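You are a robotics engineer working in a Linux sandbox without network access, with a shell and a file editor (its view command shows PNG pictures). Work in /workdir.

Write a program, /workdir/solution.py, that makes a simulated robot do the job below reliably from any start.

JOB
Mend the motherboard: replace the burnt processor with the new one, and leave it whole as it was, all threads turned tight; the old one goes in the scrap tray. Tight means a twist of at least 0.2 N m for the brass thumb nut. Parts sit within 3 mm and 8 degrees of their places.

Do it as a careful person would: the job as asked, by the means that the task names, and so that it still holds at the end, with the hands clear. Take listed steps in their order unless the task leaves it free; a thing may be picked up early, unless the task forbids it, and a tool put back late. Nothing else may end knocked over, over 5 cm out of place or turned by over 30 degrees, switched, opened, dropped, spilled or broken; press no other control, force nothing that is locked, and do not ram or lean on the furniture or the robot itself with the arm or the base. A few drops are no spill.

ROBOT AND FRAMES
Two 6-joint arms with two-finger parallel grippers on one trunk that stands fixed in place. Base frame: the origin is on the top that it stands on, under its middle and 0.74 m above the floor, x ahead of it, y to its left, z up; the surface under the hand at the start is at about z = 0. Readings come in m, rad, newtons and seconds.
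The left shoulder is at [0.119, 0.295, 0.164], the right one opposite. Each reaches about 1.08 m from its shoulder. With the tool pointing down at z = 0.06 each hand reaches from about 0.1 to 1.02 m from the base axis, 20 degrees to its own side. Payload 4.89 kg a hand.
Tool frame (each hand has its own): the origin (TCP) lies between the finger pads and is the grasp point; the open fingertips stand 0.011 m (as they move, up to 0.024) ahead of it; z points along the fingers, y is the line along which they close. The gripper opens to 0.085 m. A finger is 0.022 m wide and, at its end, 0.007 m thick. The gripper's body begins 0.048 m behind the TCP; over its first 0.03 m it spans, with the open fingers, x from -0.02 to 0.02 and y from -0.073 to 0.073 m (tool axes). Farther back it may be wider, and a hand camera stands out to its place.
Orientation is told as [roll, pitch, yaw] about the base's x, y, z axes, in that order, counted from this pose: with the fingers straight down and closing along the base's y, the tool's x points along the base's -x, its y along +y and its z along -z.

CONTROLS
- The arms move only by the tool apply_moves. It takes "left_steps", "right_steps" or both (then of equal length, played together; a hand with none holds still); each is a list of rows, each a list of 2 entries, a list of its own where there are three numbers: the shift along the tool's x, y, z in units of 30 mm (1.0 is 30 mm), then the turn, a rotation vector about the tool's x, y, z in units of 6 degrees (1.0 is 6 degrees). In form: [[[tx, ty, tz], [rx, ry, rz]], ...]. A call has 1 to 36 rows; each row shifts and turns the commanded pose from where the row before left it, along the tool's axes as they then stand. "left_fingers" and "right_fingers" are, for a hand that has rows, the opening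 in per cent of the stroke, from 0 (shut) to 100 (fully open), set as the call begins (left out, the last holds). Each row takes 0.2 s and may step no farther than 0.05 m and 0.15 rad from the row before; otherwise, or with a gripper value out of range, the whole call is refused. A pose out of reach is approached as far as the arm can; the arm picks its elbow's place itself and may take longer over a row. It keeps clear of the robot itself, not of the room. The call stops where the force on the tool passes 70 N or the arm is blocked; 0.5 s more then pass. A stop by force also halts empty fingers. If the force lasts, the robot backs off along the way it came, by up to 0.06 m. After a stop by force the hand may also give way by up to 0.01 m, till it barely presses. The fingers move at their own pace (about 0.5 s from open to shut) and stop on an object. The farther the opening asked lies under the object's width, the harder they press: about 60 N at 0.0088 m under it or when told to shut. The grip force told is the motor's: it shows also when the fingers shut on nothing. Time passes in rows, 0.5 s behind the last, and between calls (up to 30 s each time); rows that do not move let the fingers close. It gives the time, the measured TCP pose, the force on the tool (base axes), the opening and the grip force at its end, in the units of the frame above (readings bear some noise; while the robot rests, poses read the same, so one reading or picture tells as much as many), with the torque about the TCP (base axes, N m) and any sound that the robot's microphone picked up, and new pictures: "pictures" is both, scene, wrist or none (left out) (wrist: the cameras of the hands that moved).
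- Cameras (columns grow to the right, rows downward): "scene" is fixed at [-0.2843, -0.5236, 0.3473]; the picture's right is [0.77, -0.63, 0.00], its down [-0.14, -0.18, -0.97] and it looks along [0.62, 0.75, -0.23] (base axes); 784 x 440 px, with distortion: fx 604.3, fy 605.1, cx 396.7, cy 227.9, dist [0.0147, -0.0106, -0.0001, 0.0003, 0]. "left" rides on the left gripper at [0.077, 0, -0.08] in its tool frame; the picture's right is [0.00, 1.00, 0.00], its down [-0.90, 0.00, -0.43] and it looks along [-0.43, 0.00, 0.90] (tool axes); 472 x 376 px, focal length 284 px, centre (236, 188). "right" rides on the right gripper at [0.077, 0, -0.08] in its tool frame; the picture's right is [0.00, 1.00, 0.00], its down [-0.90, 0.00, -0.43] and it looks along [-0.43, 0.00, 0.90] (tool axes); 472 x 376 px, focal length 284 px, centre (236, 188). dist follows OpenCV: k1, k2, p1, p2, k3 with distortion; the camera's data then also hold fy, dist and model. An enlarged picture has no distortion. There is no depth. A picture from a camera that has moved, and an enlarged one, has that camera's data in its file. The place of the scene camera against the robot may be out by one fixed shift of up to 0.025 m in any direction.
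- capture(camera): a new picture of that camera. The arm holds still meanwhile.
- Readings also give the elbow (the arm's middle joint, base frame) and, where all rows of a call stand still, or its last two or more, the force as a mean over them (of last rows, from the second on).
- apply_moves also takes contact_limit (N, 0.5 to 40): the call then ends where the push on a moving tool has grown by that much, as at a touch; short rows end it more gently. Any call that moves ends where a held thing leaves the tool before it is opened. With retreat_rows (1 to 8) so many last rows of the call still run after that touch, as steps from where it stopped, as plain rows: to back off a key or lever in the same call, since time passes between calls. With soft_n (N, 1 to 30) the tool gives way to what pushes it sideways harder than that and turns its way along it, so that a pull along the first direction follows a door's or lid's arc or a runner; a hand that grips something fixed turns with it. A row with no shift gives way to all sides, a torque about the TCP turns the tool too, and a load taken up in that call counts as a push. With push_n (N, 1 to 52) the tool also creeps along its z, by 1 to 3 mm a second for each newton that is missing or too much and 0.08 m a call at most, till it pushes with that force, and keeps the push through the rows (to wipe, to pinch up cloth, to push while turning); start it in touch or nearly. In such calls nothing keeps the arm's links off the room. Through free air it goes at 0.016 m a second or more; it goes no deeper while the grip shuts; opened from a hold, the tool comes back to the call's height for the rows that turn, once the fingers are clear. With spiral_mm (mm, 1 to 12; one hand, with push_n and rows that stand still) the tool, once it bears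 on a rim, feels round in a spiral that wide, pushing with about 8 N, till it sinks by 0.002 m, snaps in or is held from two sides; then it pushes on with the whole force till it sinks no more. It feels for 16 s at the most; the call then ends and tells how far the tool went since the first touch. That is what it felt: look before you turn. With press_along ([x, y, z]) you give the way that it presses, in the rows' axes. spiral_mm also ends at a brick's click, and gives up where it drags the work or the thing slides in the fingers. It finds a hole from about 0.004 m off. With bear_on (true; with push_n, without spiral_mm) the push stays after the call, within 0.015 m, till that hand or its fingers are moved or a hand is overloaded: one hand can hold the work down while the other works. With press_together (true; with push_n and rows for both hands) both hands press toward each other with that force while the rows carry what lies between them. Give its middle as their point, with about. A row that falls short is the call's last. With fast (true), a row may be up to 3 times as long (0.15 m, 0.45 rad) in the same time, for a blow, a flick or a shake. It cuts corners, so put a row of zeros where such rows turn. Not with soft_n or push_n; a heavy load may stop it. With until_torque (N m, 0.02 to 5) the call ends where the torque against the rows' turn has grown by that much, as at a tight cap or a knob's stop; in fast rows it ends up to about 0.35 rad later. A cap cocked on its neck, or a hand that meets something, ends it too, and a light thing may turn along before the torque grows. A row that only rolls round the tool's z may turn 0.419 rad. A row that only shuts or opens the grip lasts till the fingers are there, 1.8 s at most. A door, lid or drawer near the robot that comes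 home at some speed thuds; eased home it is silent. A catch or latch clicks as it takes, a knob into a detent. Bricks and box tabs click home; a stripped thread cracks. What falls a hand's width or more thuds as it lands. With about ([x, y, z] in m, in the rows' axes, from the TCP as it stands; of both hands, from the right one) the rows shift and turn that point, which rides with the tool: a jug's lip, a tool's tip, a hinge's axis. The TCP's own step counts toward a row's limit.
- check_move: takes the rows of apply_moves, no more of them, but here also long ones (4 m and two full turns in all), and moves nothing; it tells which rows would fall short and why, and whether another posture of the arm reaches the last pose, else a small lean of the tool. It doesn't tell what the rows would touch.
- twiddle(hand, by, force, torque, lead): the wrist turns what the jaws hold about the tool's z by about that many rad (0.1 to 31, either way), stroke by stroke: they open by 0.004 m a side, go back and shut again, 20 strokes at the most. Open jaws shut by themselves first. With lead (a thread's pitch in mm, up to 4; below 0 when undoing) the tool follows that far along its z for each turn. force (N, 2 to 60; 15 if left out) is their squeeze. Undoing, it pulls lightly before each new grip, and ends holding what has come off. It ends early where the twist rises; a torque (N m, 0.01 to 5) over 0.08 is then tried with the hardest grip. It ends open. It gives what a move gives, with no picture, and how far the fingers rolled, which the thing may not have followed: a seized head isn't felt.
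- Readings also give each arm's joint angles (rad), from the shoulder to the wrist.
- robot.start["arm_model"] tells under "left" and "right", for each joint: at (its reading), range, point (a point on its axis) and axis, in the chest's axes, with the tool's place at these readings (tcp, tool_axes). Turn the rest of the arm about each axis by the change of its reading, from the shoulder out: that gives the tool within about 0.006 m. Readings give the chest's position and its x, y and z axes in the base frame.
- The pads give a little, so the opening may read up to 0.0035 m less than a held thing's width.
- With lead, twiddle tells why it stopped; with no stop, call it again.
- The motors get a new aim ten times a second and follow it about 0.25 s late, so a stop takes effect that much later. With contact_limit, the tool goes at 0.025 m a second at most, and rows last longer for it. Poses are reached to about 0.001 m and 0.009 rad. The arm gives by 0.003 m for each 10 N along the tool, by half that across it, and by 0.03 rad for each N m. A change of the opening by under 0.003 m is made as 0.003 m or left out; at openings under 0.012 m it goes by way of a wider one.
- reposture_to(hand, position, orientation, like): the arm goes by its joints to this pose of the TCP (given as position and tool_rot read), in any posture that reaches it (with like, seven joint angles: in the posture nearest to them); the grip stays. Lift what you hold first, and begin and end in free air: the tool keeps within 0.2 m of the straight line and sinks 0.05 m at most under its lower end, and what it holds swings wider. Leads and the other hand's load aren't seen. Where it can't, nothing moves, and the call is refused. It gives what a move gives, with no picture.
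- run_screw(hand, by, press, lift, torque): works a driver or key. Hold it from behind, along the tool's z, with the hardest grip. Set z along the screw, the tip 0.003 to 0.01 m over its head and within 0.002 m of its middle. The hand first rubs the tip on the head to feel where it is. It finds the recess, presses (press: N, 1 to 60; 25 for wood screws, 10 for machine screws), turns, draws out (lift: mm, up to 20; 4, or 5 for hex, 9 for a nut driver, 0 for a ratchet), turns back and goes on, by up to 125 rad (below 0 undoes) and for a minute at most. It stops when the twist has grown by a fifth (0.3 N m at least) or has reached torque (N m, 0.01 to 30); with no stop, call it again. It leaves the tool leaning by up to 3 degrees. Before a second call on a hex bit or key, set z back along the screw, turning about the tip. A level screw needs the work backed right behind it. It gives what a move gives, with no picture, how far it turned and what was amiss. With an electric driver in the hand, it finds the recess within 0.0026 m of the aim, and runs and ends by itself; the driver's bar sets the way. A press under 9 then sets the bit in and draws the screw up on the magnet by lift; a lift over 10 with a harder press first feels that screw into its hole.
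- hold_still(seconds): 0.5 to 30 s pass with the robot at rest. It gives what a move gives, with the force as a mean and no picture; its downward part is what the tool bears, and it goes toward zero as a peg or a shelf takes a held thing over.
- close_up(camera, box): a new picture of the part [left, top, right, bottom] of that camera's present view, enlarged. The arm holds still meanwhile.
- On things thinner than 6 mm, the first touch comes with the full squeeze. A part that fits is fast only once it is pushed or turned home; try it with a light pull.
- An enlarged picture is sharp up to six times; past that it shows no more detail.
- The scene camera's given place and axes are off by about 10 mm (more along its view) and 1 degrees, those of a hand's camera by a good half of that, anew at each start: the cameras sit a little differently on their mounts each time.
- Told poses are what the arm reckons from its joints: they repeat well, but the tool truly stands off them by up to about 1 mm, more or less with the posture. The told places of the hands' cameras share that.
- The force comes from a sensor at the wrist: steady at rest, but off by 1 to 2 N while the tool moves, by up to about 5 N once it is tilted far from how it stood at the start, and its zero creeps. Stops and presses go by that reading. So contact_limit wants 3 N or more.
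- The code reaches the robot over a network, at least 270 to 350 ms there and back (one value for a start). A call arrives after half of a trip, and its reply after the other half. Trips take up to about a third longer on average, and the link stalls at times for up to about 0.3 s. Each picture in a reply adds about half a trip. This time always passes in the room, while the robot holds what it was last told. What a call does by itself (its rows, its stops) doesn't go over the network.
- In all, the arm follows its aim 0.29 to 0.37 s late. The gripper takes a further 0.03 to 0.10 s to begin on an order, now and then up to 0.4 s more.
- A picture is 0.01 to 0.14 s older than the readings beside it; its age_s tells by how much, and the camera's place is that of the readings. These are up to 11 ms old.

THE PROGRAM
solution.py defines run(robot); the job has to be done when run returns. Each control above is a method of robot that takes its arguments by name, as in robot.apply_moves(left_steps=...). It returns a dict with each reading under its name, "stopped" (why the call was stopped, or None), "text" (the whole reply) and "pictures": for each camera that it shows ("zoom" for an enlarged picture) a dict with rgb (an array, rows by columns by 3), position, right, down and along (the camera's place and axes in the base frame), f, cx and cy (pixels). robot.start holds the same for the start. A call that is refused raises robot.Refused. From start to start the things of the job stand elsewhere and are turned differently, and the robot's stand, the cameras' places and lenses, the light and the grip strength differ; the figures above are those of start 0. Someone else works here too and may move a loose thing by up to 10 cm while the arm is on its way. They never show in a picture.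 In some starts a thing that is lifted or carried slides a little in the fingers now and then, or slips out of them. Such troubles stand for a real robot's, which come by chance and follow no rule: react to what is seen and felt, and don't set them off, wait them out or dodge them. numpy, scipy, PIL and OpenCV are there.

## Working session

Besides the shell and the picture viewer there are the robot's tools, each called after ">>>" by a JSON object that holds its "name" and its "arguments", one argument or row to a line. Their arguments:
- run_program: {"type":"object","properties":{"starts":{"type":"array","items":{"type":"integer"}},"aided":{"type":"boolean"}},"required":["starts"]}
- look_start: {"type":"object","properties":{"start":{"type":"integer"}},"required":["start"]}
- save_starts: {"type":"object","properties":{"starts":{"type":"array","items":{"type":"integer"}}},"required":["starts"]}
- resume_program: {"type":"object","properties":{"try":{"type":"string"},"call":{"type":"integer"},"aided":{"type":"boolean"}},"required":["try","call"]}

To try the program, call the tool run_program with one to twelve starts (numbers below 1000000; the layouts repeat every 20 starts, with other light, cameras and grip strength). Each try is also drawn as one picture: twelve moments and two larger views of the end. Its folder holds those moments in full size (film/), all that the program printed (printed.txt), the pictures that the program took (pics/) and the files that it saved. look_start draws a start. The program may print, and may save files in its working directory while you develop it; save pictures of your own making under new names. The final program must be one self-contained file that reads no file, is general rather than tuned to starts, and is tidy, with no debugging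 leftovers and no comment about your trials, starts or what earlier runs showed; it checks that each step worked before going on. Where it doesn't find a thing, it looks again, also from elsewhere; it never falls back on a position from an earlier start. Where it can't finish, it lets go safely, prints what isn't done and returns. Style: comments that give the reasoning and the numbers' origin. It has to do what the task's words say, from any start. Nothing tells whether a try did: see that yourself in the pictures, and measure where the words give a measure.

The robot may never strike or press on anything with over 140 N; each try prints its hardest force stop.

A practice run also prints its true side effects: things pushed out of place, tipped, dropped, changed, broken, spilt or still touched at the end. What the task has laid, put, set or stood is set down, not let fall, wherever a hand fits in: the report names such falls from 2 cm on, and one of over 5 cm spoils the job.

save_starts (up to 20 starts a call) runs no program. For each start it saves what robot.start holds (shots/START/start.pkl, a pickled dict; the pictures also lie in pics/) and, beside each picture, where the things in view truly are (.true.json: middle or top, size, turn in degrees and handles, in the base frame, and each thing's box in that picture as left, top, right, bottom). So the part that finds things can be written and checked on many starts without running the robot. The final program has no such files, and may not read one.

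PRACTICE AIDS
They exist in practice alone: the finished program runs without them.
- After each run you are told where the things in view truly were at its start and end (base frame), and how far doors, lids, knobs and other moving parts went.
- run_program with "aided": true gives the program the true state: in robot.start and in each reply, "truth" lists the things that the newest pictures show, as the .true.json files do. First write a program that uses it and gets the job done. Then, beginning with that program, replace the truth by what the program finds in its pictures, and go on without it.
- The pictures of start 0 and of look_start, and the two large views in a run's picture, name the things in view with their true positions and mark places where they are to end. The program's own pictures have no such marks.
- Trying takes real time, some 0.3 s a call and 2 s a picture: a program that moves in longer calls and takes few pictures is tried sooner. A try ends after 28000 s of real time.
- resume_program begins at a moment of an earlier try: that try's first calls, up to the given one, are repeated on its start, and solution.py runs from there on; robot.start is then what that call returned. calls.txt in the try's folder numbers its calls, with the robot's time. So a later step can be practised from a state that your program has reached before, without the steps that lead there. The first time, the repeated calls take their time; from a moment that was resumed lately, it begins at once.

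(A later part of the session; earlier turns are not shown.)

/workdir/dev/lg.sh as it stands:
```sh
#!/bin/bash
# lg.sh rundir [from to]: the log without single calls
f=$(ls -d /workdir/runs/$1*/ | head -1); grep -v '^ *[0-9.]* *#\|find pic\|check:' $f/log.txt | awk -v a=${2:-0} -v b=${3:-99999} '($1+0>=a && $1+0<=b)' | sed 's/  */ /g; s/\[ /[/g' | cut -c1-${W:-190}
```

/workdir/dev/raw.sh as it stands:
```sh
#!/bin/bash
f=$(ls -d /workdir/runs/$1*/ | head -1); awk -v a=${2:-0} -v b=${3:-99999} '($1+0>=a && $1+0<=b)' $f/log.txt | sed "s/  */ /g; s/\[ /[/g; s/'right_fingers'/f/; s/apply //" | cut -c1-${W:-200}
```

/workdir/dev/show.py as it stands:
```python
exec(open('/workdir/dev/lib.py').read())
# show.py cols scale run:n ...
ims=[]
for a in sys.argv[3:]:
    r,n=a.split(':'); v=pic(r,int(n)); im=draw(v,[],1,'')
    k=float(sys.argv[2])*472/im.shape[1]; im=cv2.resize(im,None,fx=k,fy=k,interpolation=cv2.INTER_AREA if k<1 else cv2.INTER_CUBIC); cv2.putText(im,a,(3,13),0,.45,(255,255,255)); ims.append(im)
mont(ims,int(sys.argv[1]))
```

>>> {"name": "run_program", "arguments": {
  "starts": [440,441,442,443,445,446,448,450,451,453,456,458],
  "aided": true
}}

```text
start 440: the program ran to its end; ended at 1258 s after 680 calls; force stops 0; side effects: none; picture: runs/059_start440/film.png
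truly, at the start (base frame, m): new processor middle [0.105, -0.071, 0.019], turned -55.0 degrees; heat sink middle [0.165, 0.15, 0.044], turned -90.0 degrees; clamp bar middle [0.165, 0.15, 0.06], turned -90.0 degrees; brass thumb nut middle [0.165, 0.2, 0.073], turned -90.0 degrees; brass thumb nut middle [0.165, 0.1, 0.073], turned -90.0 degrees; cooling fan middle [0.165, 0.15, 0.083], turned -90.0 degrees; scrap tray inside top [0.25, -0.12, 0.004], turned -90.0 degrees; cooler leaflet middle [0.414, 0.262, 0.133], turned -86.0 degrees; scrap tray middle [0.25, -0.12, 0.013], turned -90.0 degrees
truly, at the end (base frame, m): heat sink middle [0.165, 0.15, 0.044], turned -90.0 degrees; clamp bar middle [0.165, 0.15, 0.06], turned -90.0 degrees; brass thumb nut middle [0.165, 0.2, 0.073], turned -71.0 degrees; brass thumb nut middle [0.165, 0.1, 0.073], turned -122.0 degrees; cooling fan middle [0.165, 0.15, 0.083], turned -90.0 degrees; burnt processor middle [0.25, -0.121, 0.007], turned 1.0 degrees; scrap tray inside top [0.25, -0.12, 0.004], turned -90.0 degrees; scrap tray middle [0.25, -0.12, 0.013], turned -90.0 degrees; pink pad middle [0.106, -0.07, 0.008], turned -54.0 degrees; cooler leaflet middle [0.414, 0.262, 0.133], turned -86.0 degrees
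621 The first thumb nut has slipped out of the fingers.
1253 The motherboard is mended.

start 441: the program ran to its end; ended at 1633 s after 843 calls; force stops 0; side effects: none; picture: runs/059_start441/film.png
truly, at the start (base frame, m): new processor middle [0.089, -0.095, 0.019], turned -108.0 degrees; heat sink middle [0.165, 0.05, 0.044], turned -90.0 degrees; clamp bar middle [0.165, 0.05, 0.06], turned -90.0 degrees; brass thumb nut middle [0.165, 0.1, 0.073], turned -90.0 degrees; brass thumb nut middle [0.165, 0.0, 0.073], turned -90.0 degrees; cooling fan middle [0.165, 0.05, 0.083], turned -90.0 degrees; scrap tray inside top [0.25, -0.22, 0.004], turned -90.0 degrees; cooler leaflet middle [0.421, 0.094, 0.133], turned -97.0 degrees; scrap tray middle [0.25, -0.22, 0.013], turned -90.0 degrees
truly, at the end (base frame, m): heat sink middle [0.165, 0.05, 0.045], turned -90.0 degrees; clamp bar middle [0.164, 0.049, 0.06], turned -90.0 degrees; brass thumb nut middle [0.165, 0.1, 0.073], turned 101.0 degrees; brass thumb nut middle [0.165, 0.0, 0.073], turned 166.0 degrees; cooling fan middle [0.165, 0.05, 0.083], turned -90.0 degrees; burnt processor middle [0.249, -0.219, 0.007], turned 0.0 degrees; scrap tray inside top [0.25, -0.22, 0.004], turned -90.0 degrees; scrap tray middle [0.25, -0.22, 0.013], turned -90.0 degrees; pink pad middle [0.088, -0.096, 0.008], turned -107.0 degrees; cooler leaflet middle [0.421, 0.094, 0.133], turned -97.0 degrees
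608 The clamp bar has slipped out of the fingers.
965 The second thumb nut has slipped out of the fingers.
1629 The motherboard is mended.

start 442: the program ran to its end; ended at 1471 s after 764 calls; force stops 0; side effects: none; picture: runs/059_start442/film.png
truly, at the start (base frame, m): new processor middle [0.029, -0.203, 0.019], turned -59.0 degrees; heat sink middle [0.165, -0.05, 0.044], turned -90.0 degrees; clamp bar middle [0.165, -0.05, 0.06], turned -90.0 degrees; brass thumb nut middle [0.165, 0.0, 0.073], turned -90.0 degrees; brass thumb nut middle [0.165, -0.1, 0.073], turned -90.0 degrees; cooling fan middle [0.165, -0.05, 0.083], turned -90.0 degrees; scrap tray inside top [0.238, -0.237, 0.004], turned 80.0 degrees; cooler leaflet middle [0.497, -0.058, 0.133], turned -110.0 degrees; scrap tray middle [0.238, -0.237, 0.013], turned 80.0 degrees
truly, at the end (base frame, m): heat sink middle [0.165, -0.05, 0.045], turned -90.0 degrees; clamp bar middle [0.164, -0.049, 0.06], turned -90.0 degrees; brass thumb nut middle [0.165, 0.0, 0.073], turned 156.0 degrees; brass thumb nut middle [0.165, -0.1, 0.073], turned 168.0 degrees; cooling fan middle [0.165, -0.05, 0.083], turned -90.0 degrees; burnt processor middle [0.238, -0.237, 0.007], turned -9.0 degrees; scrap tray inside top [0.238, -0.237, 0.004], turned 80.0 degrees; scrap tray middle [0.238, -0.237, 0.013], turned 80.0 degrees; pink pad middle [0.029, -0.203, 0.008], turned -59.0 degrees; cooler leaflet middle [0.497, -0.058, 0.133], turned -110.0 degrees
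191 The first thumb nut has slipped out of the fingers.
368 The second thumb nut has slipped out of the fingers.
473 The clamp bar has slipped out of the fingers.
765 The new processor has slipped out of the fingers.
1101 The second thumb nut has slipped out of the fingers.
1466 The motherboard is mended.

start 443: the program ran to its end; ended at 1740 s after 927 calls; force stops 0; side effects: none; picture: runs/059_start443/film.png
truly, at the start (base frame, m): new processor middle [0.068, -0.111, 0.019], turned -93.0 degrees; heat sink middle [0.165, 0.05, 0.044], turned -90.0 degrees; clamp bar middle [0.165, 0.05, 0.06], turned -90.0 degrees; brass thumb nut middle [0.165, 0.1, 0.073], turned -90.0 degrees; brass thumb nut middle [0.165, 0.0, 0.073], turned -90.0 degrees; cooling fan middle [0.165, 0.05, 0.083], turned -90.0 degrees; scrap tray inside top [0.25, -0.22, 0.004], turned -90.0 degrees; cooler leaflet middle [0.506, -0.055, 0.133], turned -100.0 degrees
truly, at the end (base frame, m): heat sink middle [0.165, 0.05, 0.045], turned -90.0 degrees; clamp bar middle [0.165, 0.051, 0.061], turned -90.0 degrees; brass thumb nut middle [0.165, 0.1, 0.073], turned 153.0 degrees; brass thumb nut middle [0.165, 0.0, 0.073], turned -158.0 degrees; cooling fan middle [0.165, 0.05, 0.083], turned -90.0 degrees; burnt processor middle [0.25, -0.22, 0.007], turned 2.0 degrees; scrap tray inside top [0.25, -0.22, 0.004], turned -90.0 degrees; scrap tray middle [0.25, -0.22, 0.013], turned -90.0 degrees; pink pad middle [0.068, -0.111, 0.008], turned -93.0 degrees; cooler leaflet middle [0.506, -0.055, 0.133], turned -100.0 degrees
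296 The second thumb nut has slipped out of the fingers.
674 The clamp bar has slipped out of the fingers.
1044 The new processor has slipped out of the fingers.
1245 The first thumb nut has slipped out of the fingers.
1735 The motherboard is mended.

start 445: the program ran to its end; ended at 1769 s after 944 calls; force stops 0; side effects: none; picture: runs/059_start445/film.png
truly, at the start (base frame, m): new processor middle [0.017, -0.188, 0.019], turned -76.0 degrees; heat sink middle [0.165, -0.05, 0.044], turned -90.0 degrees; clamp bar middle [0.165, -0.05, 0.06], turned -90.0 degrees; brass thumb nut middle [0.165, 0.0, 0.073], turned -90.0 degrees; brass thumb nut middle [0.165, -0.1, 0.073], turned -90.0 degrees; cooling fan middle [0.165, -0.05, 0.083], turned -90.0 degrees; scrap tray inside top [0.25, -0.32, 0.004], turned -90.0 degrees; cooler leaflet middle [0.468, -0.057, 0.133], turned -96.0 degrees; scrap tray middle [0.25, -0.32, 0.013], turned -90.0 degrees
truly, at the end (base frame, m): heat sink middle [0.165, -0.05, 0.044], turned -90.0 degrees; clamp bar middle [0.164, -0.049, 0.06], turned -90.0 degrees; brass thumb nut middle [0.165, 0.0, 0.073], turned 1.0 degrees; brass thumb nut middle [0.165, -0.1, 0.073], turned 161.0 degrees; cooling fan middle [0.165, -0.05, 0.083], turned -90.0 degrees; burnt processor middle [0.252, -0.319, 0.007], turned -179.0 degrees; scrap tray inside top [0.25, -0.32, 0.004], turned -90.0 degrees; scrap tray middle [0.25, -0.32, 0.013], turned -90.0 degrees; cooler leaflet middle [0.468, -0.057, 0.133], turned -96.0 degrees; pink pad middle [0.017, -0.188, 0.008], turned -76.0 degrees
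342 The clamp bar has slipped out of the fingers.
695 The new processor has slipped out of the fingers.
1053 The new processor has slipped out of the fingers.
1101 The new processor has slipped out of the fingers.
1765 The motherboard is mended.

start 446: the program ran to its end; ended at 1435 s after 745 calls; force stops 0; side effects: none; picture: runs/059_start446/film.png
truly, at the start (base frame, m): new processor middle [0.046, -0.144, 0.019], turned -64.0 degrees; heat sink middle [0.165, 0.05, 0.044], turned -90.0 degrees; clamp bar middle [0.165, 0.05, 0.06], turned -90.0 degrees; brass thumb nut middle [0.165, 0.0, 0.073], turned -90.0 degrees; cooling fan middle [0.165, 0.05, 0.083], turned -90.0 degrees; scrap tray inside top [0.25, -0.22, 0.004], turned -90.0 degrees; cooler leaflet middle [0.423, -0.035, 0.133], turned -90.0 degrees
truly, at the end (base frame, m): heat sink middle [0.164, 0.05, 0.044], turned -90.0 degrees; clamp bar middle [0.164, 0.05, 0.06], turned -90.0 degrees; brass thumb nut middle [0.165, 0.0, 0.073], turned -139.0 degrees; cooling fan middle [0.165, 0.05, 0.083], turned -90.0 degrees; burnt processor middle [0.252, -0.226, 0.007], turned -177.0 degrees; scrap tray inside top [0.256, -0.239, 0.004], turned -79.0 degrees; scrap tray middle [0.256, -0.239, 0.013], turned -79.0 degrees; cooler leaflet middle [0.423, -0.035, 0.133], turned -90.0 degrees; pink pad middle [0.046, -0.144, 0.008], turned -64.0 degrees
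669 The first thumb nut has slipped out of the fingers.
761 The first thumb nut has slipped out of the fingers.
1041 The second thumb nut has slipped out of the fingers.
1430 The motherboard is mended.

start 448: the program ran to its end; ended at 492 s after 286 calls; force stops 0; side effects: pc nut2 on the floor; picture: runs/059_start448/film.png
truly, at the start (base frame, m): new processor middle [0.008, -0.132, 0.019], turned -67.0 degrees; heat sink middle [0.165, 0.05, 0.044], turned -90.0 degrees; clamp bar middle [0.165, 0.05, 0.06], turned -90.0 degrees; brass thumb nut middle [0.165, 0.1, 0.073], turned -90.0 degrees; brass thumb nut middle [0.165, 0.0, 0.073], turned -90.0 degrees; cooling fan middle [0.165, 0.05, 0.083], turned -90.0 degrees; scrap tray inside top [0.25, -0.22, 0.004], turned -90.0 degrees; cooler leaflet middle [0.499, -0.038, 0.133], turned -76.0 degrees
truly, at the end (base frame, m): new processor middle [0.008, -0.132, 0.019], turned -67.0 degrees; heat sink middle [0.165, 0.05, 0.044], turned -90.0 degrees; clamp bar middle [0.165, 0.05, 0.06], turned -90.0 degrees; brass thumb nut middle [0.165, 0.1, 0.073], turned -90.0 degrees; cooling fan middle [0.12, -0.121, 0.015], turned 0.0 degrees; scrap tray inside top [0.25, -0.22, 0.004], turned -90.0 degrees; cooler leaflet middle [0.499, -0.038, 0.133], turned -76.0 degrees; scrap tray middle [0.25, -0.22, 0.013], turned -90.0 degrees
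196 The first thumb nut has slipped out of the fingers.
487 Stopped: cannot find the first thumb nut. Not done: the first thumb nu

start 450: the program ran to its end; ended at 1716 s after 880 calls; force stops 0; side effects: none; picture: runs/059_start450/film.png
truly, at the start (base frame, m): new processor middle [0.06, -0.121, 0.019], turned -57.0 degrees; heat sink middle [0.165, 0.05, 0.044], turned -90.0 degrees; clamp bar middle [0.165, 0.05, 0.06], turned -90.0 degrees; brass thumb nut middle [0.165, 0.1, 0.073], turned -90.0 degrees; brass thumb nut middle [0.165, 0.0, 0.073], turned -90.0 degrees; cooling fan middle [0.165, 0.05, 0.083], turned -90.0 degrees; burnt processor middle [0.165, 0.05, 0.029], turned -90.0 degrees; cooler leaflet middle [0.387, 0.16, 0.133], turned -88.0 degrees
truly, at the end (base frame, m): heat sink middle [0.165, 0.05, 0.045], turned -90.0 degrees; clamp bar middle [0.164, 0.05, 0.06], turned -90.0 degrees; brass thumb nut middle [0.165, 0.1, 0.073], turned 157.0 degrees; brass thumb nut middle [0.165, 0.0, 0.073], turned 102.0 degrees; cooling fan middle [0.165, 0.05, 0.083], turned -90.0 degrees; burnt processor middle [0.25, -0.221, 0.007], turned 0.0 degrees; scrap tray inside top [0.25, -0.22, 0.004], turned -90.0 degrees; scrap tray middle [0.25, -0.22, 0.013], turned -90.0 degrees; pink pad middle [0.061, -0.121, 0.008], turned -57.0 degrees; cooler leaflet middle [0.387, 0.16, 0.133], turned -88.0 degrees
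637 The first thumb nut has slipped out of the fingers.
1107 The second thumb nut has slipped out of the fingers.
1711 The motherboard is mended.

start 451: the program ran to its end; ended at 1505 s after 821 calls; force stops 0; side effects: none; picture: runs/059_start451/film.png
truly, at the start (base frame, m): new processor middle [0.044, -0.143, 0.019], turned -61.0 degrees; heat sink middle [0.165, 0.05, 0.044], turned -90.0 degrees; clamp bar middle [0.165, 0.05, 0.06], turned -90.0 degrees; brass thumb nut middle [0.165, 0.1, 0.073], turned -90.0 degrees; brass thumb nut middle [0.165, 0.0, 0.073], turned -90.0 degrees; cooling fan middle [0.165, 0.05, 0.083], turned -90.0 degrees; scrap tray inside top [0.25, -0.22, 0.004], turned -90.0 degrees; cooler leaflet middle [0.51, -0.023, 0.133], turned -107.0 degrees; scrap tray middle [0.25, -0.22, 0.013], turned -90.0 degrees
truly, at the end (base frame, m): heat sink middle [0.165, 0.051, 0.045], turned -90.0 degrees; clamp bar middle [0.165, 0.05, 0.061], turned -90.0 degrees; brass thumb nut middle [0.33, -0.331, 0.008], turned -74.0 degrees; brass thumb nut middle [0.399, -0.39, 0.008], turned 163.0 degrees; cooling fan middle [0.25, 0.23, 0.015], turned -90.0 degrees; burnt processor middle [0.25, -0.22, 0.007], turned -180.0 degrees; scrap tray inside top [0.25, -0.22, 0.004], turned -90.0 degrees; scrap tray middle [0.25, -0.22, 0.013], turned -90.0 degrees; cooler leaflet middle [0.51, -0.023, 0.133], turned -107.0 degrees
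301 The second thumb nut has slipped out of the fingers.
578 The clamp bar has slipped out of the fingers.
837 The burnt processor has slipped out of the fingers.
1052 The heat sink has slipped out of the fingers.
1232 The first thumb nut has slipped out of the fingers.
1431 Stopped: cannot find the first thumb nut. Not done: the first thumb nu

start 453: the program ran to its end; ended at 3184 s after 1657 calls; force stops 0; side effects: pc scrap was pushed out of place; picture: runs/059_start453/film.png
truly, at the start (base frame, m): new processor middle [0.075, -0.166, 0.019], turned -72.0 degrees; heat sink middle [0.165, 0.05, 0.044], turned -90.0 degrees; clamp bar middle [0.165, 0.05, 0.06], turned -90.0 degrees; brass thumb nut middle [0.165, 0.1, 0.073], turned -90.0 degrees; brass thumb nut middle [0.165, 0.0, 0.073], turned -90.0 degrees; cooling fan middle [0.165, 0.05, 0.083], turned -90.0 degrees; scrap tray inside top [0.25, -0.22, 0.004], turned -90.0 degrees; cooler leaflet middle [0.51, 0.042, 0.133], turned -85.0 degrees
truly, at the end (base frame, m): heat sink middle [0.165, 0.05, 0.045], turned -90.0 degrees; clamp bar middle [0.165, 0.05, 0.06], turned -90.0 degrees; brass thumb nut middle [0.165, 0.1, 0.073], turned -93.0 degrees; brass thumb nut middle [0.165, 0.0, 0.073], turned -136.0 degrees; cooling fan middle [0.165, 0.05, 0.083], turned -90.0 degrees; burnt processor middle [0.451, -0.303, 0.007], turned 4.0 degrees; scrap tray inside top [0.451, -0.304, 0.004], turned -86.0 degrees; scrap tray middle [0.451, -0.304, 0.013], turned -86.0 degrees; cooler leaflet middle [0.51, 0.042, 0.133], turned -85.0 degrees
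332 The clamp bar has slipped out of the fingers.
784 The first thumb nut has slipped out of the fingers.
1014 Taking the cooler off to get at the first thumb nut.
1354 The clamp bar has slipped out of the fingers.
2238 The clamp bar has slipped out of the fingers.
2474 The second thumb nut has slipped out of the fingers.
3179 The motherboard is mended.

start 456: the program ran to its end; ended at 1852 s after 962 calls; force stops 0; side effects: none; picture: runs/059_start456/film.png
truly, at the start (base frame, m): new processor middle [0.04, -0.11, 0.019], turned -118.0 degrees; heat sink middle [0.165, 0.1, 0.044], turned -90.0 degrees; clamp bar middle [0.165, 0.1, 0.06], turned -90.0 degrees; brass thumb nut middle [0.165, 0.15, 0.073], turned -90.0 degrees; brass thumb nut middle [0.165, 0.05, 0.073], turned -90.0 degrees; cooling fan middle [0.165, 0.1, 0.083], turned -90.0 degrees; cooler leaflet middle [0.488, 0.101, 0.133], turned -102.0 degrees; scrap tray middle [0.25, -0.17, 0.013], turned -90.0 degrees
truly, at the end (base frame, m): heat sink middle [0.165, 0.1, 0.045], turned -90.0 degrees; clamp bar middle [0.164, 0.101, 0.06], turned -90.0 degrees; brass thumb nut middle [0.165, 0.15, 0.073], turned -26.0 degrees; brass thumb nut middle [0.165, 0.05, 0.073], turned 127.0 degrees; cooling fan middle [0.165, 0.1, 0.083], turned -90.0 degrees; burnt processor middle [0.25, -0.17, 0.007], turned 1.0 degrees; scrap tray inside top [0.25, -0.17, 0.004], turned -90.0 degrees; scrap tray middle [0.25, -0.17, 0.013], turned -90.0 degrees; pink pad middle [0.04, -0.109, 0.008], turned -118.0 degrees; cooler leaflet middle [0.488, 0.101, 0.133], turned -102.0 degrees
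192 The first thumb nut has slipped out of the fingers.
333 The first thumb nut has slipped out of the fingers.
867 The clamp bar has slipped out of the fingers.
1357 The first thumb nut has slipped out of the fingers.
1848 The motherboard is mended.

start 458: the program ran to its end; ended at 448 s after 223 calls; force stops 0; side effects: pc nut2 on the floor; picture: runs/059_start458/film.png
truly, at the start (base frame, m): new processor middle [0.042, -0.178, 0.019], turned -125.0 degrees; heat sink middle [0.165, -0.05, 0.044], turned -90.0 degrees; clamp bar middle [0.165, -0.05, 0.06], turned -90.0 degrees; brass thumb nut middle [0.165, 0.0, 0.073], turned -90.0 degrees; brass thumb nut middle [0.165, -0.1, 0.073], turned -90.0 degrees; cooling fan middle [0.165, -0.05, 0.083], turned -90.0 degrees; scrap tray inside top [0.25, -0.32, 0.004], turned -90.0 degrees; cooler leaflet middle [0.452, -0.032, 0.133], turned -81.0 degrees
truly, at the end (base frame, m): new processor middle [0.042, -0.178, 0.019], turned -125.0 degrees; heat sink middle [0.165, -0.05, 0.044], turned -90.0 degrees; clamp bar middle [0.165, -0.05, 0.06], turned -90.0 degrees; brass thumb nut middle [0.165, 0.0, 0.073], turned -90.0 degrees; cooling fan middle [0.272, 0.143, 0.015], turned -88.0 degrees; scrap tray inside top [0.25, -0.32, 0.004], turned -90.0 degrees; scrap tray middle [0.25, -0.32, 0.013], turned -90.0 degrees
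190 The first thumb nut has slipped out of the fingers.
443 Stopped: cannot find the first thumb nut. Not done: the first thumb nu
```

```bash
cd /workdir && for s in 448 458; do echo == $s; W=170 dev/raw.sh "059*$s" 180 200 | grep -v find | tail -8; done; echo == 451; W=230 dev/lg.sh "059*451" 1215 1440 | grep -v LOCATE; echo; grep -h "DROP" runs/059*/log.txt | cut -c1-100
```

```text
== 448
 191.7 SET_DOWN first thumb nut
 194.7 #105 6 [176.8 -24.7 133. ] [-0.2 -0.1 89.7] F [-0.6, 0.7, 0.0] Mz -0.01 gap 26.0 47.9 
 194.7 PRINT DROP first thumb nut [176.7 -24.2 106.3][-0. -0.4 -0.3]
 196.1 #106 1 {f: 37.6} [176.7 -24.5 133. ] [-0.2 -0.1 89.7] F [-0.7, 0.6, -0.3] Mz -0.01 gap 32.4 0.1 
 196.1 PRINT The first thumb nut has slipped out of the fingers.
 197.7 #107 3 [176.8 -24.6 182.7] [-0.2 -0.1 89.7] F [-0.1, 0.4, 0.2] Mz 0.0 gap 32.4 0.1 
 197.7 LOCATE first thumb nut
 197.7 PRINT Looking for the first thumb nut.
== 458
 190.2 #104 1 {f: 37.4} [189.8 -141.6 123.6] [0. 0.2 50.5] F [-0.8, 0.2, -0.1] Mz 0.03 gap 31.6 0.1 
 190.2 PRINT The first thumb nut has slipped out of the fingers.
 191.7 #105 3 [190.1 -141.8 174. ] [0. 0.2 50.5] F [-0.3, -0.5, -0.8] Mz 0.02 gap 31.6 0.1 >> heard: thud, thud
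 191.7 LOCATE first thumb nut
 191.7 PRINT Looking for the first thumb nut.
 196.4 #108 13 {f: 100.0} [200.2 -149.8 250.3] [-0.1 -0.2 90. ] F [0.2, -0.4, -0.7] Mz 0.01 gap 85.3 0.0 
 196.4 #109 capture 
 196.4 SUSPECTS pic 109 [] T [165 0 73] y-90.0 t0 [29 -1834 -727] y84.0 t90
== 451
1217.2 SIGHT first thumb nut True [151.4 -122.1 0.2][0. -0. -0.2] T [330 -331 8] y-74.0 t0 [152 -122 8] y56.0 t0
1225.0 GRIP first thumb nut [151.4 -122.2 0.2][0. 0. 0.1] in tool [0.1 0. 26.4] T [330 -331 8] y-74.0 t0 [152 -122 8] y56.0 t0
1227.4 OFFER first thumb nut
1230.8 PRINT DROP first thumb nut [168. -48.3 70.7][0.3 -0.1 0.1]
1232.1 PRINT The first thumb nut has slipped out of the fingers.
1233.8 PICK first thumb nut
1233.8 PRINT Looking for the first thumb nut.
1237.4 SUSPECTS pic 676 [[179, -90, 0]] T [330 -331 8] y-74.0 t0 [179 -90 8] y-138.0 t180
1258.8 INSPECT first thumb nut False at [168. -48. 30.] pic 688 best mid [156.4 -25.5 17. ] tilt 84 col 0.20 met 0.63 t 8 T [330 -331 8] y-74.0 t0 [179 -90 8] y-138.0 t180
1288.4 INSPECT first thumb nut True at [179. -90. -0.] pic 700 best mid [179.3 -89.9 2.9] tilt 0 col 0.83 met 0.79 t 8 took mid [179. -90. 8.] tilt 180 T [330 -331 8] y-74.0 t0 [179 -90 8] y-138.0 t180
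1288.4 SET_RIGHT first thumb nut
1288.4 TAKE_STOCK first thumb nut
1302.2 SIGHT scrap tray True [250.2 -219.6 0.2][-0.2 -0.1 -90. ] T [250 -220 13] y-90.0 t0
1308.3 SIGHT burnt processor True [249.8 -219.4 3.8][-0. 0. -89.7] T [250 -220 7] y-180.0 t0
1329.5 FREE_PLACE first thumb nut
1329.5 PLACE [405.4 -374.1 15. ][81.7 -92.9 123.5]
1329.5 SET_DOWN first thumb nut
1353.5 PRINT Looking for the first thumb nut.
1362.2 SUSPECTS pic 737 [[419, -374, 0]] T [330 -331 8] y-74.0 t0 [419 -374 13] y-142.0 t90
1381.9 INSPECT first thumb nut True at [419. -374. -0.] pic 749 best mid [418.8 -373.1 12.9] tilt 90 col 0.95 met 0.90 t 8 took mid [419. -373. 13.] tilt 90 T [330 -331 8] y-74.0 t0 [419 -374 13] y-142.0 t90
1381.9 SET_RIGHT first thumb nut
1381.9 TAKE_STOCK first thumb nut
1401.3 SIGHT second thumb nut True [329.7 -330.2 0.1][0. -0. 0.] T [330 -331 8] y-74.0 t0 [419 -374 13] y-142.0 t90
1416.5 FREE_PLACE first thumb nut
1416.5 PLACE [400. -390. 5.][-0. -0. 37.6]
1416.5 SET_DOWN first thumb nut
1431.2 PRINT Looking for the first thumb nut.
1431.2 PRINT no way to [400. -400. 250.][0. 0. 90.]
1431.2 PRINT no way to [400.2 -390. 115. ][0. 0. 90.]
1431.2 PRINT no way to [400.2 -390. 115. ][0. 0. -30.]
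1431.2 PRINT no way to [400.2 -390. 115. ][0. 0. 180.]
1431.2 PRINT no way to [400.2 -390. 115. ][0. 0. -90.]
1431.2 PRINT no way to [400.2 -390. 115. ][0. 0. 30.]
1431.2 PRINT no way to [355.6 -345.4 95.1][-40.9 17. 129.8]
1431.2 PRINT no way to [400.2 -436.5 104.7][19.6 -19.6 88.4]
1431.2 PRINT no way to [360. -366.8 104.7][-6.5 -24.4 -29.5]
1431.2 PRINT no way to [446.7 -390. 104.7][39. -0. 175.7]
1431.2 PRINT no way to [360. -413.3 104.7][6.5 -24.4 29.5]
1431.2 PRINT no way to [400.2 -390. 320. ][0. 0. 90.]
1431.2 PRINT no way to [400.2 -390. 320. ][0. 0. -30.]
1431.2 PRINT no way to [400.2 -390. 320. ][0. 0. 180.]
1431.2 PRINT no way to [400.2 -390. 320. ][0. 0. -90.]
1431.2 PRINT no way to [400.2 -390. 320. ][0. 0. 30.]
1431.2 INSPECT first thumb nut False at [400. -390. 5.] pic 749 best mid [418.8 -373.1 12.9] tilt 90 col 0.95 met 0.90 t 8 T [330 -331 8] y-74.0 t0 [419 -374 13] y-142.0 t90
1431.2 PRINT no way to [500. -500. 250.][0. 0. 90.]
1431.2 PRINT no way to [550. -350. 250.][0. 0. 90.]
1431.2 PRINT no way to [250. -200. 250.][0. 0. 90.]
1431.2 PRINT no way to [250. -50. 250.][0. 0. 90.]
1431.2 PRINT no way to [100. -100. 250.][0. 0. 90.]
1431.2 PRINT no way to [300. 100. 250.][0. 0. 90.]
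1431.2 PRINT no way to [150. 50. 250.][0. 0. 90.]
1431.2 PRINT no way to [200. 200. 250.][0. 0. 90.]
1431.2 PRINT no way to [400. -400. 250.][0. 0. 0.]
1431.2 PRINT no way to [400.2 -390. 115. ][0. 0. 90.]
1431.2 PRINT no way to [400.2 -390. 115. ][0. 0. -30.]
1431.2 PRINT no way to [400.2 -390. 115. ][0. 0. 180.]
1431.2 PRINT no way to [400.2 -390. 115. ][0. 0. -90.]
1431.2 PRINT no way to [400.2 -390. 115. ][0. 0. 30.]
1431.2 PRINT no way to [355.6 -345.4 95.1][-40.9 17. 129.8]
1431.2 PRINT no way to [400.2 -436.5 104.7][19.6 -19.6 88.4]
1431.2 PRINT no way to [360. -366.8 104.7][-6.5 -24.4 -29.5]
1431.2 PRINT no way to [446.7 -390. 104.7][39. -0. 175.7]
1431.2 PRINT no way to [360. -413.3 104.7][6.5 -24.4 29.5]
1431.2 PRINT no way to [400.2 -390. 320. ][0. 0. 90.]
1431.2 PRINT no way to [400.2 -390. 320. ][0. 0. -30.]
1431.2 PRINT no way to [400.2 -390. 320. ][0. 0. 180.]
1431.2 PRINT no way to [400.2 -390. 320. ][0. 0. -90.]
1431.2 PRINT no way to [400.2 -390. 320. ][0. 0. 30.]
1431.2 INSPECT first thumb nut False at [400. -390. 5.] pic 749 best mid [418.8 -373.1 12.9] tilt 90 col 0.95 met 0.90 t 8 T [330 -331 8] y-74.0 t0 [419 -374 13] y-142.0 t90
1431.2 PRINT no way to [500. -500. 250.][0. 0. 0.]
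1431.2 PRINT no way to [550. -350. 250.][0. 0. 0.]
1431.2 PRINT no way to [250. -200. 250.][0. 0. 0.]
1431.2 PRINT no way to [250. -50. 250.][0. 0. 0.]
1431.2 PRINT no way to [100. -100. 250.][0. 0. 0.]
1431.2 PRINT no way to [300. 100. 250.][0. 0. 0.]
1431.2 PRINT no way to [150. 50. 250.][0. 0. 0.]
1431.2 PRINT no way to [200. 200. 250.][0. 0. 0.]
1431.2 PRINT Stopped: cannot find the first thumb nut. Not done: the first thumb nut screwed on; the second thumb nut screwed on; the thumb nuts turned tight; the fan pushed on; the scrap tray checked.
1431.2 WITHDRAW 

 619.8   PRINT DROP first thumb nut [164.5 100.1 105.8][ 0. -0.  0.]
 964.2   PRINT DROP second thumb nut [177.4 -20.7 106.8][0.  0.  0.1]
 189.8   PRINT DROP first thumb nut [164.4 -99.  106.2][0.5 0.3 0.1]
1100.4   PRINT DROP second thumb nut [164.3   0.8 104.4][ 0.   0.1 -0.1]
 295.0   PRINT DROP second thumb nut [182.1  68.8 103.6][0.2 0.  0.3]
 673.1   PRINT DROP clamp bar [190.2 -24.8  92.5][-0.  -0.  -0.1]
 341.1   PRINT DROP clamp bar [179.4 -82.1 105.1][0.  0.  0.1]
 667.7   PRINT DROP first thumb nut [169.7 -39.6  86.4][ 0.  -0.  -0.4]
1040.1   PRINT DROP second thumb nut [164.9  99.9 129.7][-0.1  0.1  0.3]
 194.7   PRINT DROP first thumb nut [176.7 -24.2 106.3][-0.  -0.4 -0.3]
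 635.9   PRINT DROP first thumb nut [162.7 -35.   80.1][-0.1 -0.2 -0.1]
1106.3   PRINT DROP second thumb nut [167.4 -40.5  90.1][0.  0.  0.2]
 299.8   PRINT DROP second thumb nut [173.9  85.7 106.2][-0.5 -0.   0.3]
 576.6   PRINT DROP clamp bar [182.7   0.8 105.8][ 0.1 -0.   0.2]
1230.8   PRINT DROP first thumb nut [168.  -48.3  70.7][ 0.3 -0.1  0.1]
 330.7   PRINT DROP clamp bar [195.6  -3.8  92.9][ 0.  -0.   0.6]
 782.6   PRINT DROP first thumb nut [166.2   0.5 105.2][0.  0.  0.1]
2473.5   PRINT DROP second thumb nut [186.6  75.8 106.9][ 0.3 -0.2  0.4]
 190.8   PRINT DROP first thumb nut [162.4  32.9 106.2][ 0.   0.  -0.5]
 866.0   PRINT DROP clamp bar [164.2 100.3 105.9][ 0. -0. -0.]
 188.8   PRINT DROP first thumb nut [ 190.1 -141.6   96.8][ -0.3   0.1 -39.5]
```

```bash
cd /workdir && W=230 dev/lg.sh "059*453" 760 2500 | grep -v "LOCATE\|PRINT Look\|TAKE_STOCK\|NUT \|SET_DOWN\|FREE_PL" | cut -c1-215 | head -120
```

```text
 761.0 MISFIT clamp bar 0.72 [0.5 0.5 -0.1][0.1 -4.1 0.2] T [165 51 61] y-90.0 t0
 761.0 SCREW_ON first thumb nut
 761.0 PUT_ON first thumb nut
 761.0 PICK first thumb nut
 768.2 SIGHT first thumb nut True [160. -100.1 0.1][0. 0. -0.2] T [250 -101 8] y69.0 t0 [160 -100 8] y72.0 t0
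 776.0 GRIP first thumb nut [159.5 -100. 0.2][0. 0. 0.1] in tool [0.6 0.3 25.8] T [250 -101 8] y69.0 t0 [160 -100 8] y72.0 t0
 778.4 OFFER first thumb nut
 782.6 PRINT DROP first thumb nut [166.2 0.5 105.2][0. 0. 0.1]
 784.0 PRINT The first thumb nut has slipped out of the fingers.
 785.5 PICK first thumb nut
 789.1 SUSPECTS pic 440 [[186, 2, 25]] T [250 -101 8] y69.0 t0 [187 3 28] y94.0 t37
 810.2 INSPECT first thumb nut True at [186. 2. 25.] pic 452 best mid [187.6 3.5 28.1] tilt 37 col 0.82 met 0.71 t 7 took mid [188. 4. 28.] tilt 37 T [250 -101 8] y69.0 t0 [187 3 28] y94.0 t37
 810.2 SET_RIGHT first thumb nut
 823.9 SIGHT second thumb nut True [250. -100.1 0.1][0. 0. 0.4] T [250 -101 8] y69.0 t0 [187 3 28] y94.0 t37
 823.9 DRAG_OUT first thumb nut
 846.0 SUSPECTS pic 466 [[183, 2, 25], [97, 4, 0]] T [250 -101 8] y69.0 t0 [183 3 26] y94.0 t0
 867.6 INSPECT first thumb nut True at [183. 2. 25.] pic 478 best mid [182.9 3.6 25.6] tilt 0 col 0.68 met 0.69 t 6 took mid [183. 4. 26.] tilt 0 T [250 -101 8] y69.0 t0 [183 3 26] y94.0 t0
 867.6 SET_RIGHT first thumb nut
 879.9 SIGHT second thumb nut True [249.9 -100. 0.1][0. 0. 0.4] T [250 -101 8] y69.0 t0 [183 3 26] y94.0 t0
 879.9 DRAG_OUT first thumb nut
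 905.3 SUSPECTS pic 492 [[192, -1, 25]] T [250 -101 8] y69.0 t0 [186 1 28] y93.0 t38
 927.3 INSPECT first thumb nut True at [192. -1. 25.] pic 504 best mid [186. 1.3 28. ] tilt 37 col 0.64 met 0.77 t 8 took mid [186. 1. 28.] tilt 37 T [250 -101 8] y69.0 t0 [186 1 28] y93.0 t38
 927.3 SET_RIGHT first thumb nut
 941.5 SIGHT second thumb nut True [250. -100.3 0.1][0. 0.1 0.4] T [250 -101 8] y69.0 t0 [186 1 28] y93.0 t38
 941.5 DRAG_OUT first thumb nut
 963.0 SUSPECTS pic 518 [[179, 6, 25], [97, 0, 0]] T [250 -101 8] y69.0 t0 [179 8 26] y99.0 t0
 984.6 INSPECT first thumb nut True at [179. 6. 25.] pic 530 best mid [178.8 8. 25.6] tilt 0 col 0.57 met 0.59 t 7 took mid [179. 8. 26.] tilt 0 T [250 -101 8] y69.0 t0 [179 8 26] y99.0 t0
1014.0 INSPECT first thumb nut True at [199. -7. 22.] pic 542 best mid [178.8 8. 26. ] tilt 0 col 0.67 met 0.66 t 8 took mid [179. 8. 26.] tilt 0 T [250 -101 8] y69.0 t0 [179 8 26] y99.0 t0
1014.0 SET_RIGHT first thumb nut
1014.0 PRINT Taking the cooler off to get at the first thumb nut.
1014.0 TAKE_OFF clamp bar
1014.0 PICK clamp bar
1028.2 SUSPECTS pic 546 [[164, 60, 25], [168, 40, 25], [167, 91, 25]] T [165 51 61] y-90.0 t0
1050.5 INSPECT clamp bar True at [164. 60. 25.] pic 558 best mid [164.9 51. 60.9] tilt 0 col 0.78 met 0.79 t 6 took mid [165. 51. 61.] tilt 0 T [165 51 61] y-90.0 t0
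1067.8 GRIP clamp bar [165.4 50.6 55.9][0. -0. 0.5] in tool [-0.3 0.2 27.3] T [165 51 61] y-90.0 t0
1071.6 PLACE [380. -290. 0.][0. 0. 0.5]
1088.3 SIGHT clamp bar True [379.4 -290.1 0. ][0. 0. -0.1] T [379 -290 5] y-90.0 t0
1088.3 TAKE_OFF heat sink
1088.3 PICK heat sink
1094.8 SIGHT heat sink True [164.9 50.8 31.7][0.2 -0.5 0.3] T [165 51 45] y-90.0 t0
1103.0 GRIP heat sink [164.7 50.6 31.8][0.1 -0. 0.2] in tool [-0.6 0.2 33.4] T [164 50 45] y-90.0 t0
1105.7 PLACE [340. -410. 0.][0. 0. 0.2]
1126.7 SUSPECTS pic 599 [[341, -410, 0], [341, -427, 0], [434, -159, 0]] T [339 -410 13] y-90.0 t0
1151.6 INSPECT heat sink True at [341. -410. -0.] pic 611 best mid [339.6 -409.7 13.3] tilt 0 col 0.94 met 0.88 t 20 took mid [340. -410. 13.] tilt 0 T [339 -410 13] y-90.0 t0
1151.6 TAKE_OFF first thumb nut
1151.6 PICK first thumb nut
1183.3 SIGHT first thumb nut True [178.8 8. 18.5][0. 0. 55.] T [250 -101 8] y69.0 t0 [179 8 26] y99.0 t0
1183.3 SET_RIGHT first thumb nut
1188.2 SIGHT second thumb nut True [249.9 -100.1 0.1][0. 0.1 0.4] T [250 -101 8] y69.0 t0 [179 8 26] y99.0 t0
1202.0 PLACE [160. -100. 0.][0. 0. 100.3]
1218.6 SUSPECTS pic 637 [[160, -101, 0]] T [250 -101 8] y69.0 t0 [159 -101 8] y144.0 t0
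1240.3 INSPECT first thumb nut True at [160. -101. -0.] pic 649 best mid [159.7 -100.8 7.5] tilt 0 col 0.81 met 0.86 t 8 took mid [160. -101. 7.] tilt 0 T [250 -101 8] y69.0 t0 [159 -101 8] y144.0 t0
1259.7 GRIP first thumb nut [159.4 -100.9 0.1][0. 0. -0.1] in tool [0.2 0.1 26.1] T [250 -101 8] y69.0 t0 [159 -101 8] y144.0 t0
1262.0 PLACE [160. -100. 0.][0. 0. -0.1]
1272.9 SIGHT first thumb nut True [159.9 -99.5 0. ][0. 0. -0.1] T [250 -101 8] y69.0 t0 [160 -100 8] y144.0 t0
1272.9 PUT_ON heat sink
1272.9 PICK heat sink
1278.8 SIGHT heat sink True [339.7 -409.5 0.2][0.1 -0. 0.1] T [339 -410 13] y-90.0 t0
1286.7 GRIP heat sink [339.4 -409.7 0.3][-0. 0. -0.] in tool [0.2 0.3 32.9] T [339 -410 13] y-90.0 t0
1289.2 OFFER heat sink
1300.0 HELD heat sink change [0.3 0.2 -4. ][0.8 0.1 -0. ] middle [165.4 50.1 60.6][1. 0. -0.2] T [165 50 61] y-90.0 t0
1309.2 HELD heat sink change [-0.2 0.1 0. ][0. -0. -0.] middle [164.8 51. 45. ][0.1 0.2 0.3] T [165 51 45] y-90.0 t1
1322.7 MISFIT heat sink 0.35 [-0.1 0.3 0.2][0.1 -0.2 0.2] T [165 50 45] y-90.0 t0
1322.7 PUT_ON clamp bar
1322.7 PICK clamp bar
1330.0 SIGHT clamp bar True [379.3 -290. 0.1][0. 0. 0.1] T [379 -290 5] y-90.0 t0
1338.2 GRIP clamp bar [379.2 -290.2 0.1][0. -0. 0.1] in tool [-0.1 0.2 27.5] T [379 -290 5] y-90.0 t0
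1340.7 OFFER clamp bar
1348.7 HELD clamp bar change [-0.1 -0.8 -3.4][-0.8 0. -0. ] middle [165. 49.4 108.8][-0.4 0.2 -0. ] T [165 50 108] y-90.0 t0
1354.1 PRINT The clamp bar has slipped out of the fingers.
1355.7 PICK clamp bar
1359.4 SUSPECTS pic 722 [[76, 84, 0], [65, 76, 0], [93, 97, 0]] T [74 72 24] y-151.0 t98
1381.3 INSPECT clamp bar False at [165. 50. 30.] pic 734 best mid [169.3 51.9 15.2] tilt 0 col -0.01 met 0.50 t 5 T [74 72 24] y-151.0 t98
1408.3 INSPECT clamp bar True at [76. 84. -0.] pic 746 best mid [73.9 72.4 23.7] tilt 98 col 0.93 met 0.66 t 4 took mid [74. 72. 24.] tilt 98 T [74 72 24] y-151.0 t98
1408.3 SET_RIGHT clamp bar
1431.8 PLACE [382.2 -294.5 9. ][-88. 54.9 88. ]
1454.5 SUSPECTS pic 773 [[475, -308, 0], [406, -302, 25], [375, -317, 25]] T [405 -300 24] y-150.0 t84
1472.5 INSPECT clamp bar False at [406. -302. 25.] pic 785 best mid [408. -303.2 20.5] tilt 70 col 0.50 met 0.57 t 4 T [405 -300 24] y-150.0 t84
1496.9 INSPECT clamp bar False at [375. -317. 25.] pic 797 best mid [371.6 -311.2 14. ] tilt 90 col 0.67 met 0.52 t 4 T [405 -300 24] y-150.0 t84
1521.5 INSPECT clamp bar True at [382. -289. 9.] pic 809 best mid [372.4 -309.4 23. ] tilt 73 col 0.71 met 0.46 t 4 took mid [372. -309. 23.] tilt 73 T [405 -300 24] y-150.0 t84
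1546.1 INSPECT clamp bar False at [475. -308. -0.] pic 821 best mid [471.9 -301.2 16.9] tilt 90 col 0.72 met 0.53 t 5 T [405 -300 24] y-150.0 t84
1559.1 SUSPECTS pic 825 [[367, -312, 25], [422, -247, 0]] T [405 -300 24] y-150.0 t84
1578.0 INSPECT clamp bar False at [422. -247. -0.] pic 837 best mid [410.8 -244.7 8.6] tilt 64 col 0.49 met 0.55 t 4 T [405 -300 24] y-150.0 t84
1588.2 SUSPECTS pic 841 [[425, -369, 0], [419, -238, 0], [372, -313, 25]] T [405 -300 24] y-150.0 t84
1606.1 INSPECT clamp bar False at [425. -369. -0.] pic 853 best mid [430. -371.7 9.7] tilt 43 col 0.59 met 0.38 t 4 T [405 -300 24] y-150.0 t84
1619.2 SUSPECTS pic 857 [[408, -303, 25], [411, -247, 0], [438, -364, 25]] T [405 -300 24] y-150.0 t84
1626.3 SUSPECTS pic 861 [[428, -370, 0], [423, -374, 25]] T [405 -300 24] y-150.0 t84
1635.1 SUSPECTS pic 865 [] T [405 -300 24] y-150.0 t84
1642.9 SUSPECTS pic 869 [] T [405 -300 24] y-150.0 t84
1649.9 SUSPECTS pic 873 [] T [405 -300 24] y-150.0 t84
1657.0 SUSPECTS pic 877 [] T [405 -300 24] y-150.0 t84
1663.8 SUSPECTS pic 881 [] T [405 -300 24] y-150.0 t84
1670.7 SUSPECTS pic 885 [] T [405 -300 24] y-150.0 t84
1680.5 SUSPECTS pic 889 [[477, -300, 0], [408, -302, 0], [371, -311, 25]] T [405 -300 24] y-150.0 t84
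1700.0 INSPECT clamp bar False at [408. -302. -0.] pic 901 best mid [406.8 -304.9 19.5] tilt 68 col 0.54 met 0.49 t 4 T [405 -300 24] y-150.0 t84
1725.0 INSPECT clamp bar False at [371. -311. 25.] pic 913 best mid [371.9 -314.7 15.3] tilt 91 col 0.68 met 0.45 t 4 T [405 -300 24] y-150.0 t84
1749.6 INSPECT clamp bar False at [382. -289. 9.] pic 925 best mid [372.7 -315.5 20.3] tilt 79 col 0.64 met 0.51 t 4 T [405 -300 24] y-150.0 t84
1774.1 INSPECT clamp bar False at [477. -300. 0.] pic 937 best mid [471.4 -302.1 18.7] tilt 95 col 0.67 met 0.53 t 4 T [405 -300 24] y-150.0 t84
1784.6 SUSPECTS pic 941 [[423, -251, 0], [363, -303, 25], [461, -300, 25]] T [405 -300 24] y-150.0 t84
1804.5 INSPECT clamp bar False at [423. -251. -0.] pic 953 best mid [420.1 -249.5 14.6] tilt 90 col 0.73 met 0.38 t 4 T [405 -300 24] y-150.0 t84
1814.1 SUSPECTS pic 957 [[478, -307, 0], [369, -321, 25], [477, -291, 0]] T [405 -300 24] y-150.0 t84
1821.7 SUSPECTS pic 961 [[475, -302, 0], [477, -322, 25]] T [405 -300 24] y-150.0 t84
1841.4 INSPECT clamp bar True at [477. -322. 25.] pic 973 best mid [472. -303.3 15.9] tilt 90 col 0.70 met 0.58 t 4 took mid [472. -302. 16.] tilt 93 T [405 -300 24] y-150.0 t84
1851.4 SUSPECTS pic 977 [[475, -296, 0], [476, -330, 25]] T [405 -300 24] y-150.0 t84
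1860.2 SUSPECTS pic 981 [[421, -252, 0], [361, -266, 25], [390, -274, 25]] T [405 -300 24] y-150.0 t84
1879.7 INSPECT clamp bar True at [361. -266. 25.] pic 993 best mid [373.1 -308. 20.1] tilt 90 col 0.62 met 0.52 t 4 took mid [373. -309. 8.] tilt 90 T [405 -300 24] y-150.0 t84
1889.7 SUSPECTS pic 997 [[428, -252, 0], [452, -294, 25], [384, -245, 25]] T [405 -300 24] y-150.0 t84
1910.0 INSPECT clamp bar False at [452. -294. 25.] pic 1009 best mid [467.9 -303.3 26.6] tilt 46 col 0.78 met 0.45 t 4 T [405 -300 24] y-150.0 t84
1934.0 INSPECT clamp bar False at [384. -245. 25.] pic 1021 best mid [420.5 -249.4 15.3] tilt 90 col 0.74 met 0.38 t 4 T [405 -300 24] y-150.0 t84
1944.3 SUSPECTS pic 1025 [] T [405 -300 24] y-150.0 t84
1951.3 SUSPECTS pic 1029 [] T [405 -300 24] y-150.0 t84
1957.7 SUSPECTS pic 1033 [] T [405 -300 24] y-150.0 t84
1964.2 SUSPECTS pic 1037 [] T [405 -300 24] y-150.0 t84
1964.2 SET_RIGHT clamp bar
1972.3 SIGHT scrap tray False [251.7 -224.7 0.3][-0. -0.1 89.6] T [422 -309 13] y-86.0 t0
1976.7 SUSPECTS pic 1045 [[424, -308, 0]] T [422 -309 13] y-86.0 t0
1994.5 INSPECT scrap tray True at [424. -308. -0.] pic 1057 best mid [421.7 -309.2 12.9] tilt 0 col 0.96 met 0.79 t 2 took mid [422. -309. 13.] tilt 0 T [422 -309 13] y-86.0 t0
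1994.5 DRAG_OUT clamp bar
2020.3 SUSPECTS pic 1067 [[444, -241, 0], [441, -298, 25], [454, -363, 0]] T [437 -296 24] y-146.0 t83
2036.8 INSPECT clamp bar False at [501. -296. 16.] pic 1079 best mid [501.3 -296.1 19.2] tilt 95 col 0.67 met 0.59 t 3 T [437 -296 24] y-146.0 t83
```

```bash
cd /workdir && grep -n "scrap tray" runs/059_start453/log.txt | cut -c1-170 | head -12; python3 dev/show.py 3 0.9 "059*453:440" "059*453:546" "059*453:599" "059*453:637" "059*453:722" "059*453:773" | tail -1; grep -v "^ *[0-9.]* #" runs/059_start453/printed.txt | tail -3; ls runs/059_start453
```

```text
224: 359.5 LOCATE scrap tray
228: 369.9   SIGHT scrap tray True [ 250.3 -219.6    0. ][ 0.1 -0.1 90. ] T [ 250 -220   13] y-90.0 t0
324: 532.7 LOCATE scrap tray
328: 559.8   SIGHT scrap tray True [ 251.7 -224.8    0.2][ 0.  -0.1 89.7] T [ 251 -225   13] y-90.0 t0
346: 583.8   SIGHT scrap tray True [ 251.1 -224.8    0.2][-0.  -0.1 89.6] T [ 251 -225   13] y-90.0 t0
352: 592.8 LOCATE scrap tray
356: 598.2   SIGHT scrap tray True [ 251.7 -224.7    0.3][-0.  -0.1 89.6] T [ 252 -225   13] y-90.0 t0
990:1964.2 LOCATE scrap tray
994:1972.3   SIGHT scrap tray False [ 251.7 -224.7    0.3][-0.  -0.1 89.6] T [ 422 -309   13] y-86.0 t0
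995:1972.3 PRINT Looking for the scrap tray.
1005:1994.5   INSPECT scrap tray True at [ 424. -308.   -0.] pic 1057 best mid [ 421.7 -309.2   12.9] tilt 0 col 0.96 met 0.79 t 2 took mid [ 422. -309.   13.] tilt 0 T [
1039:2081.1 LOCATE scrap tray
2238 The clamp bar has slipped out of the fingers.
2474 The second thumb nut has slipped out of the fingers.
3179 The motherboard is mended.
cal.npz
calls.txt
film
film.png
log.txt
map.png
pics
printed.txt
solution.py
```

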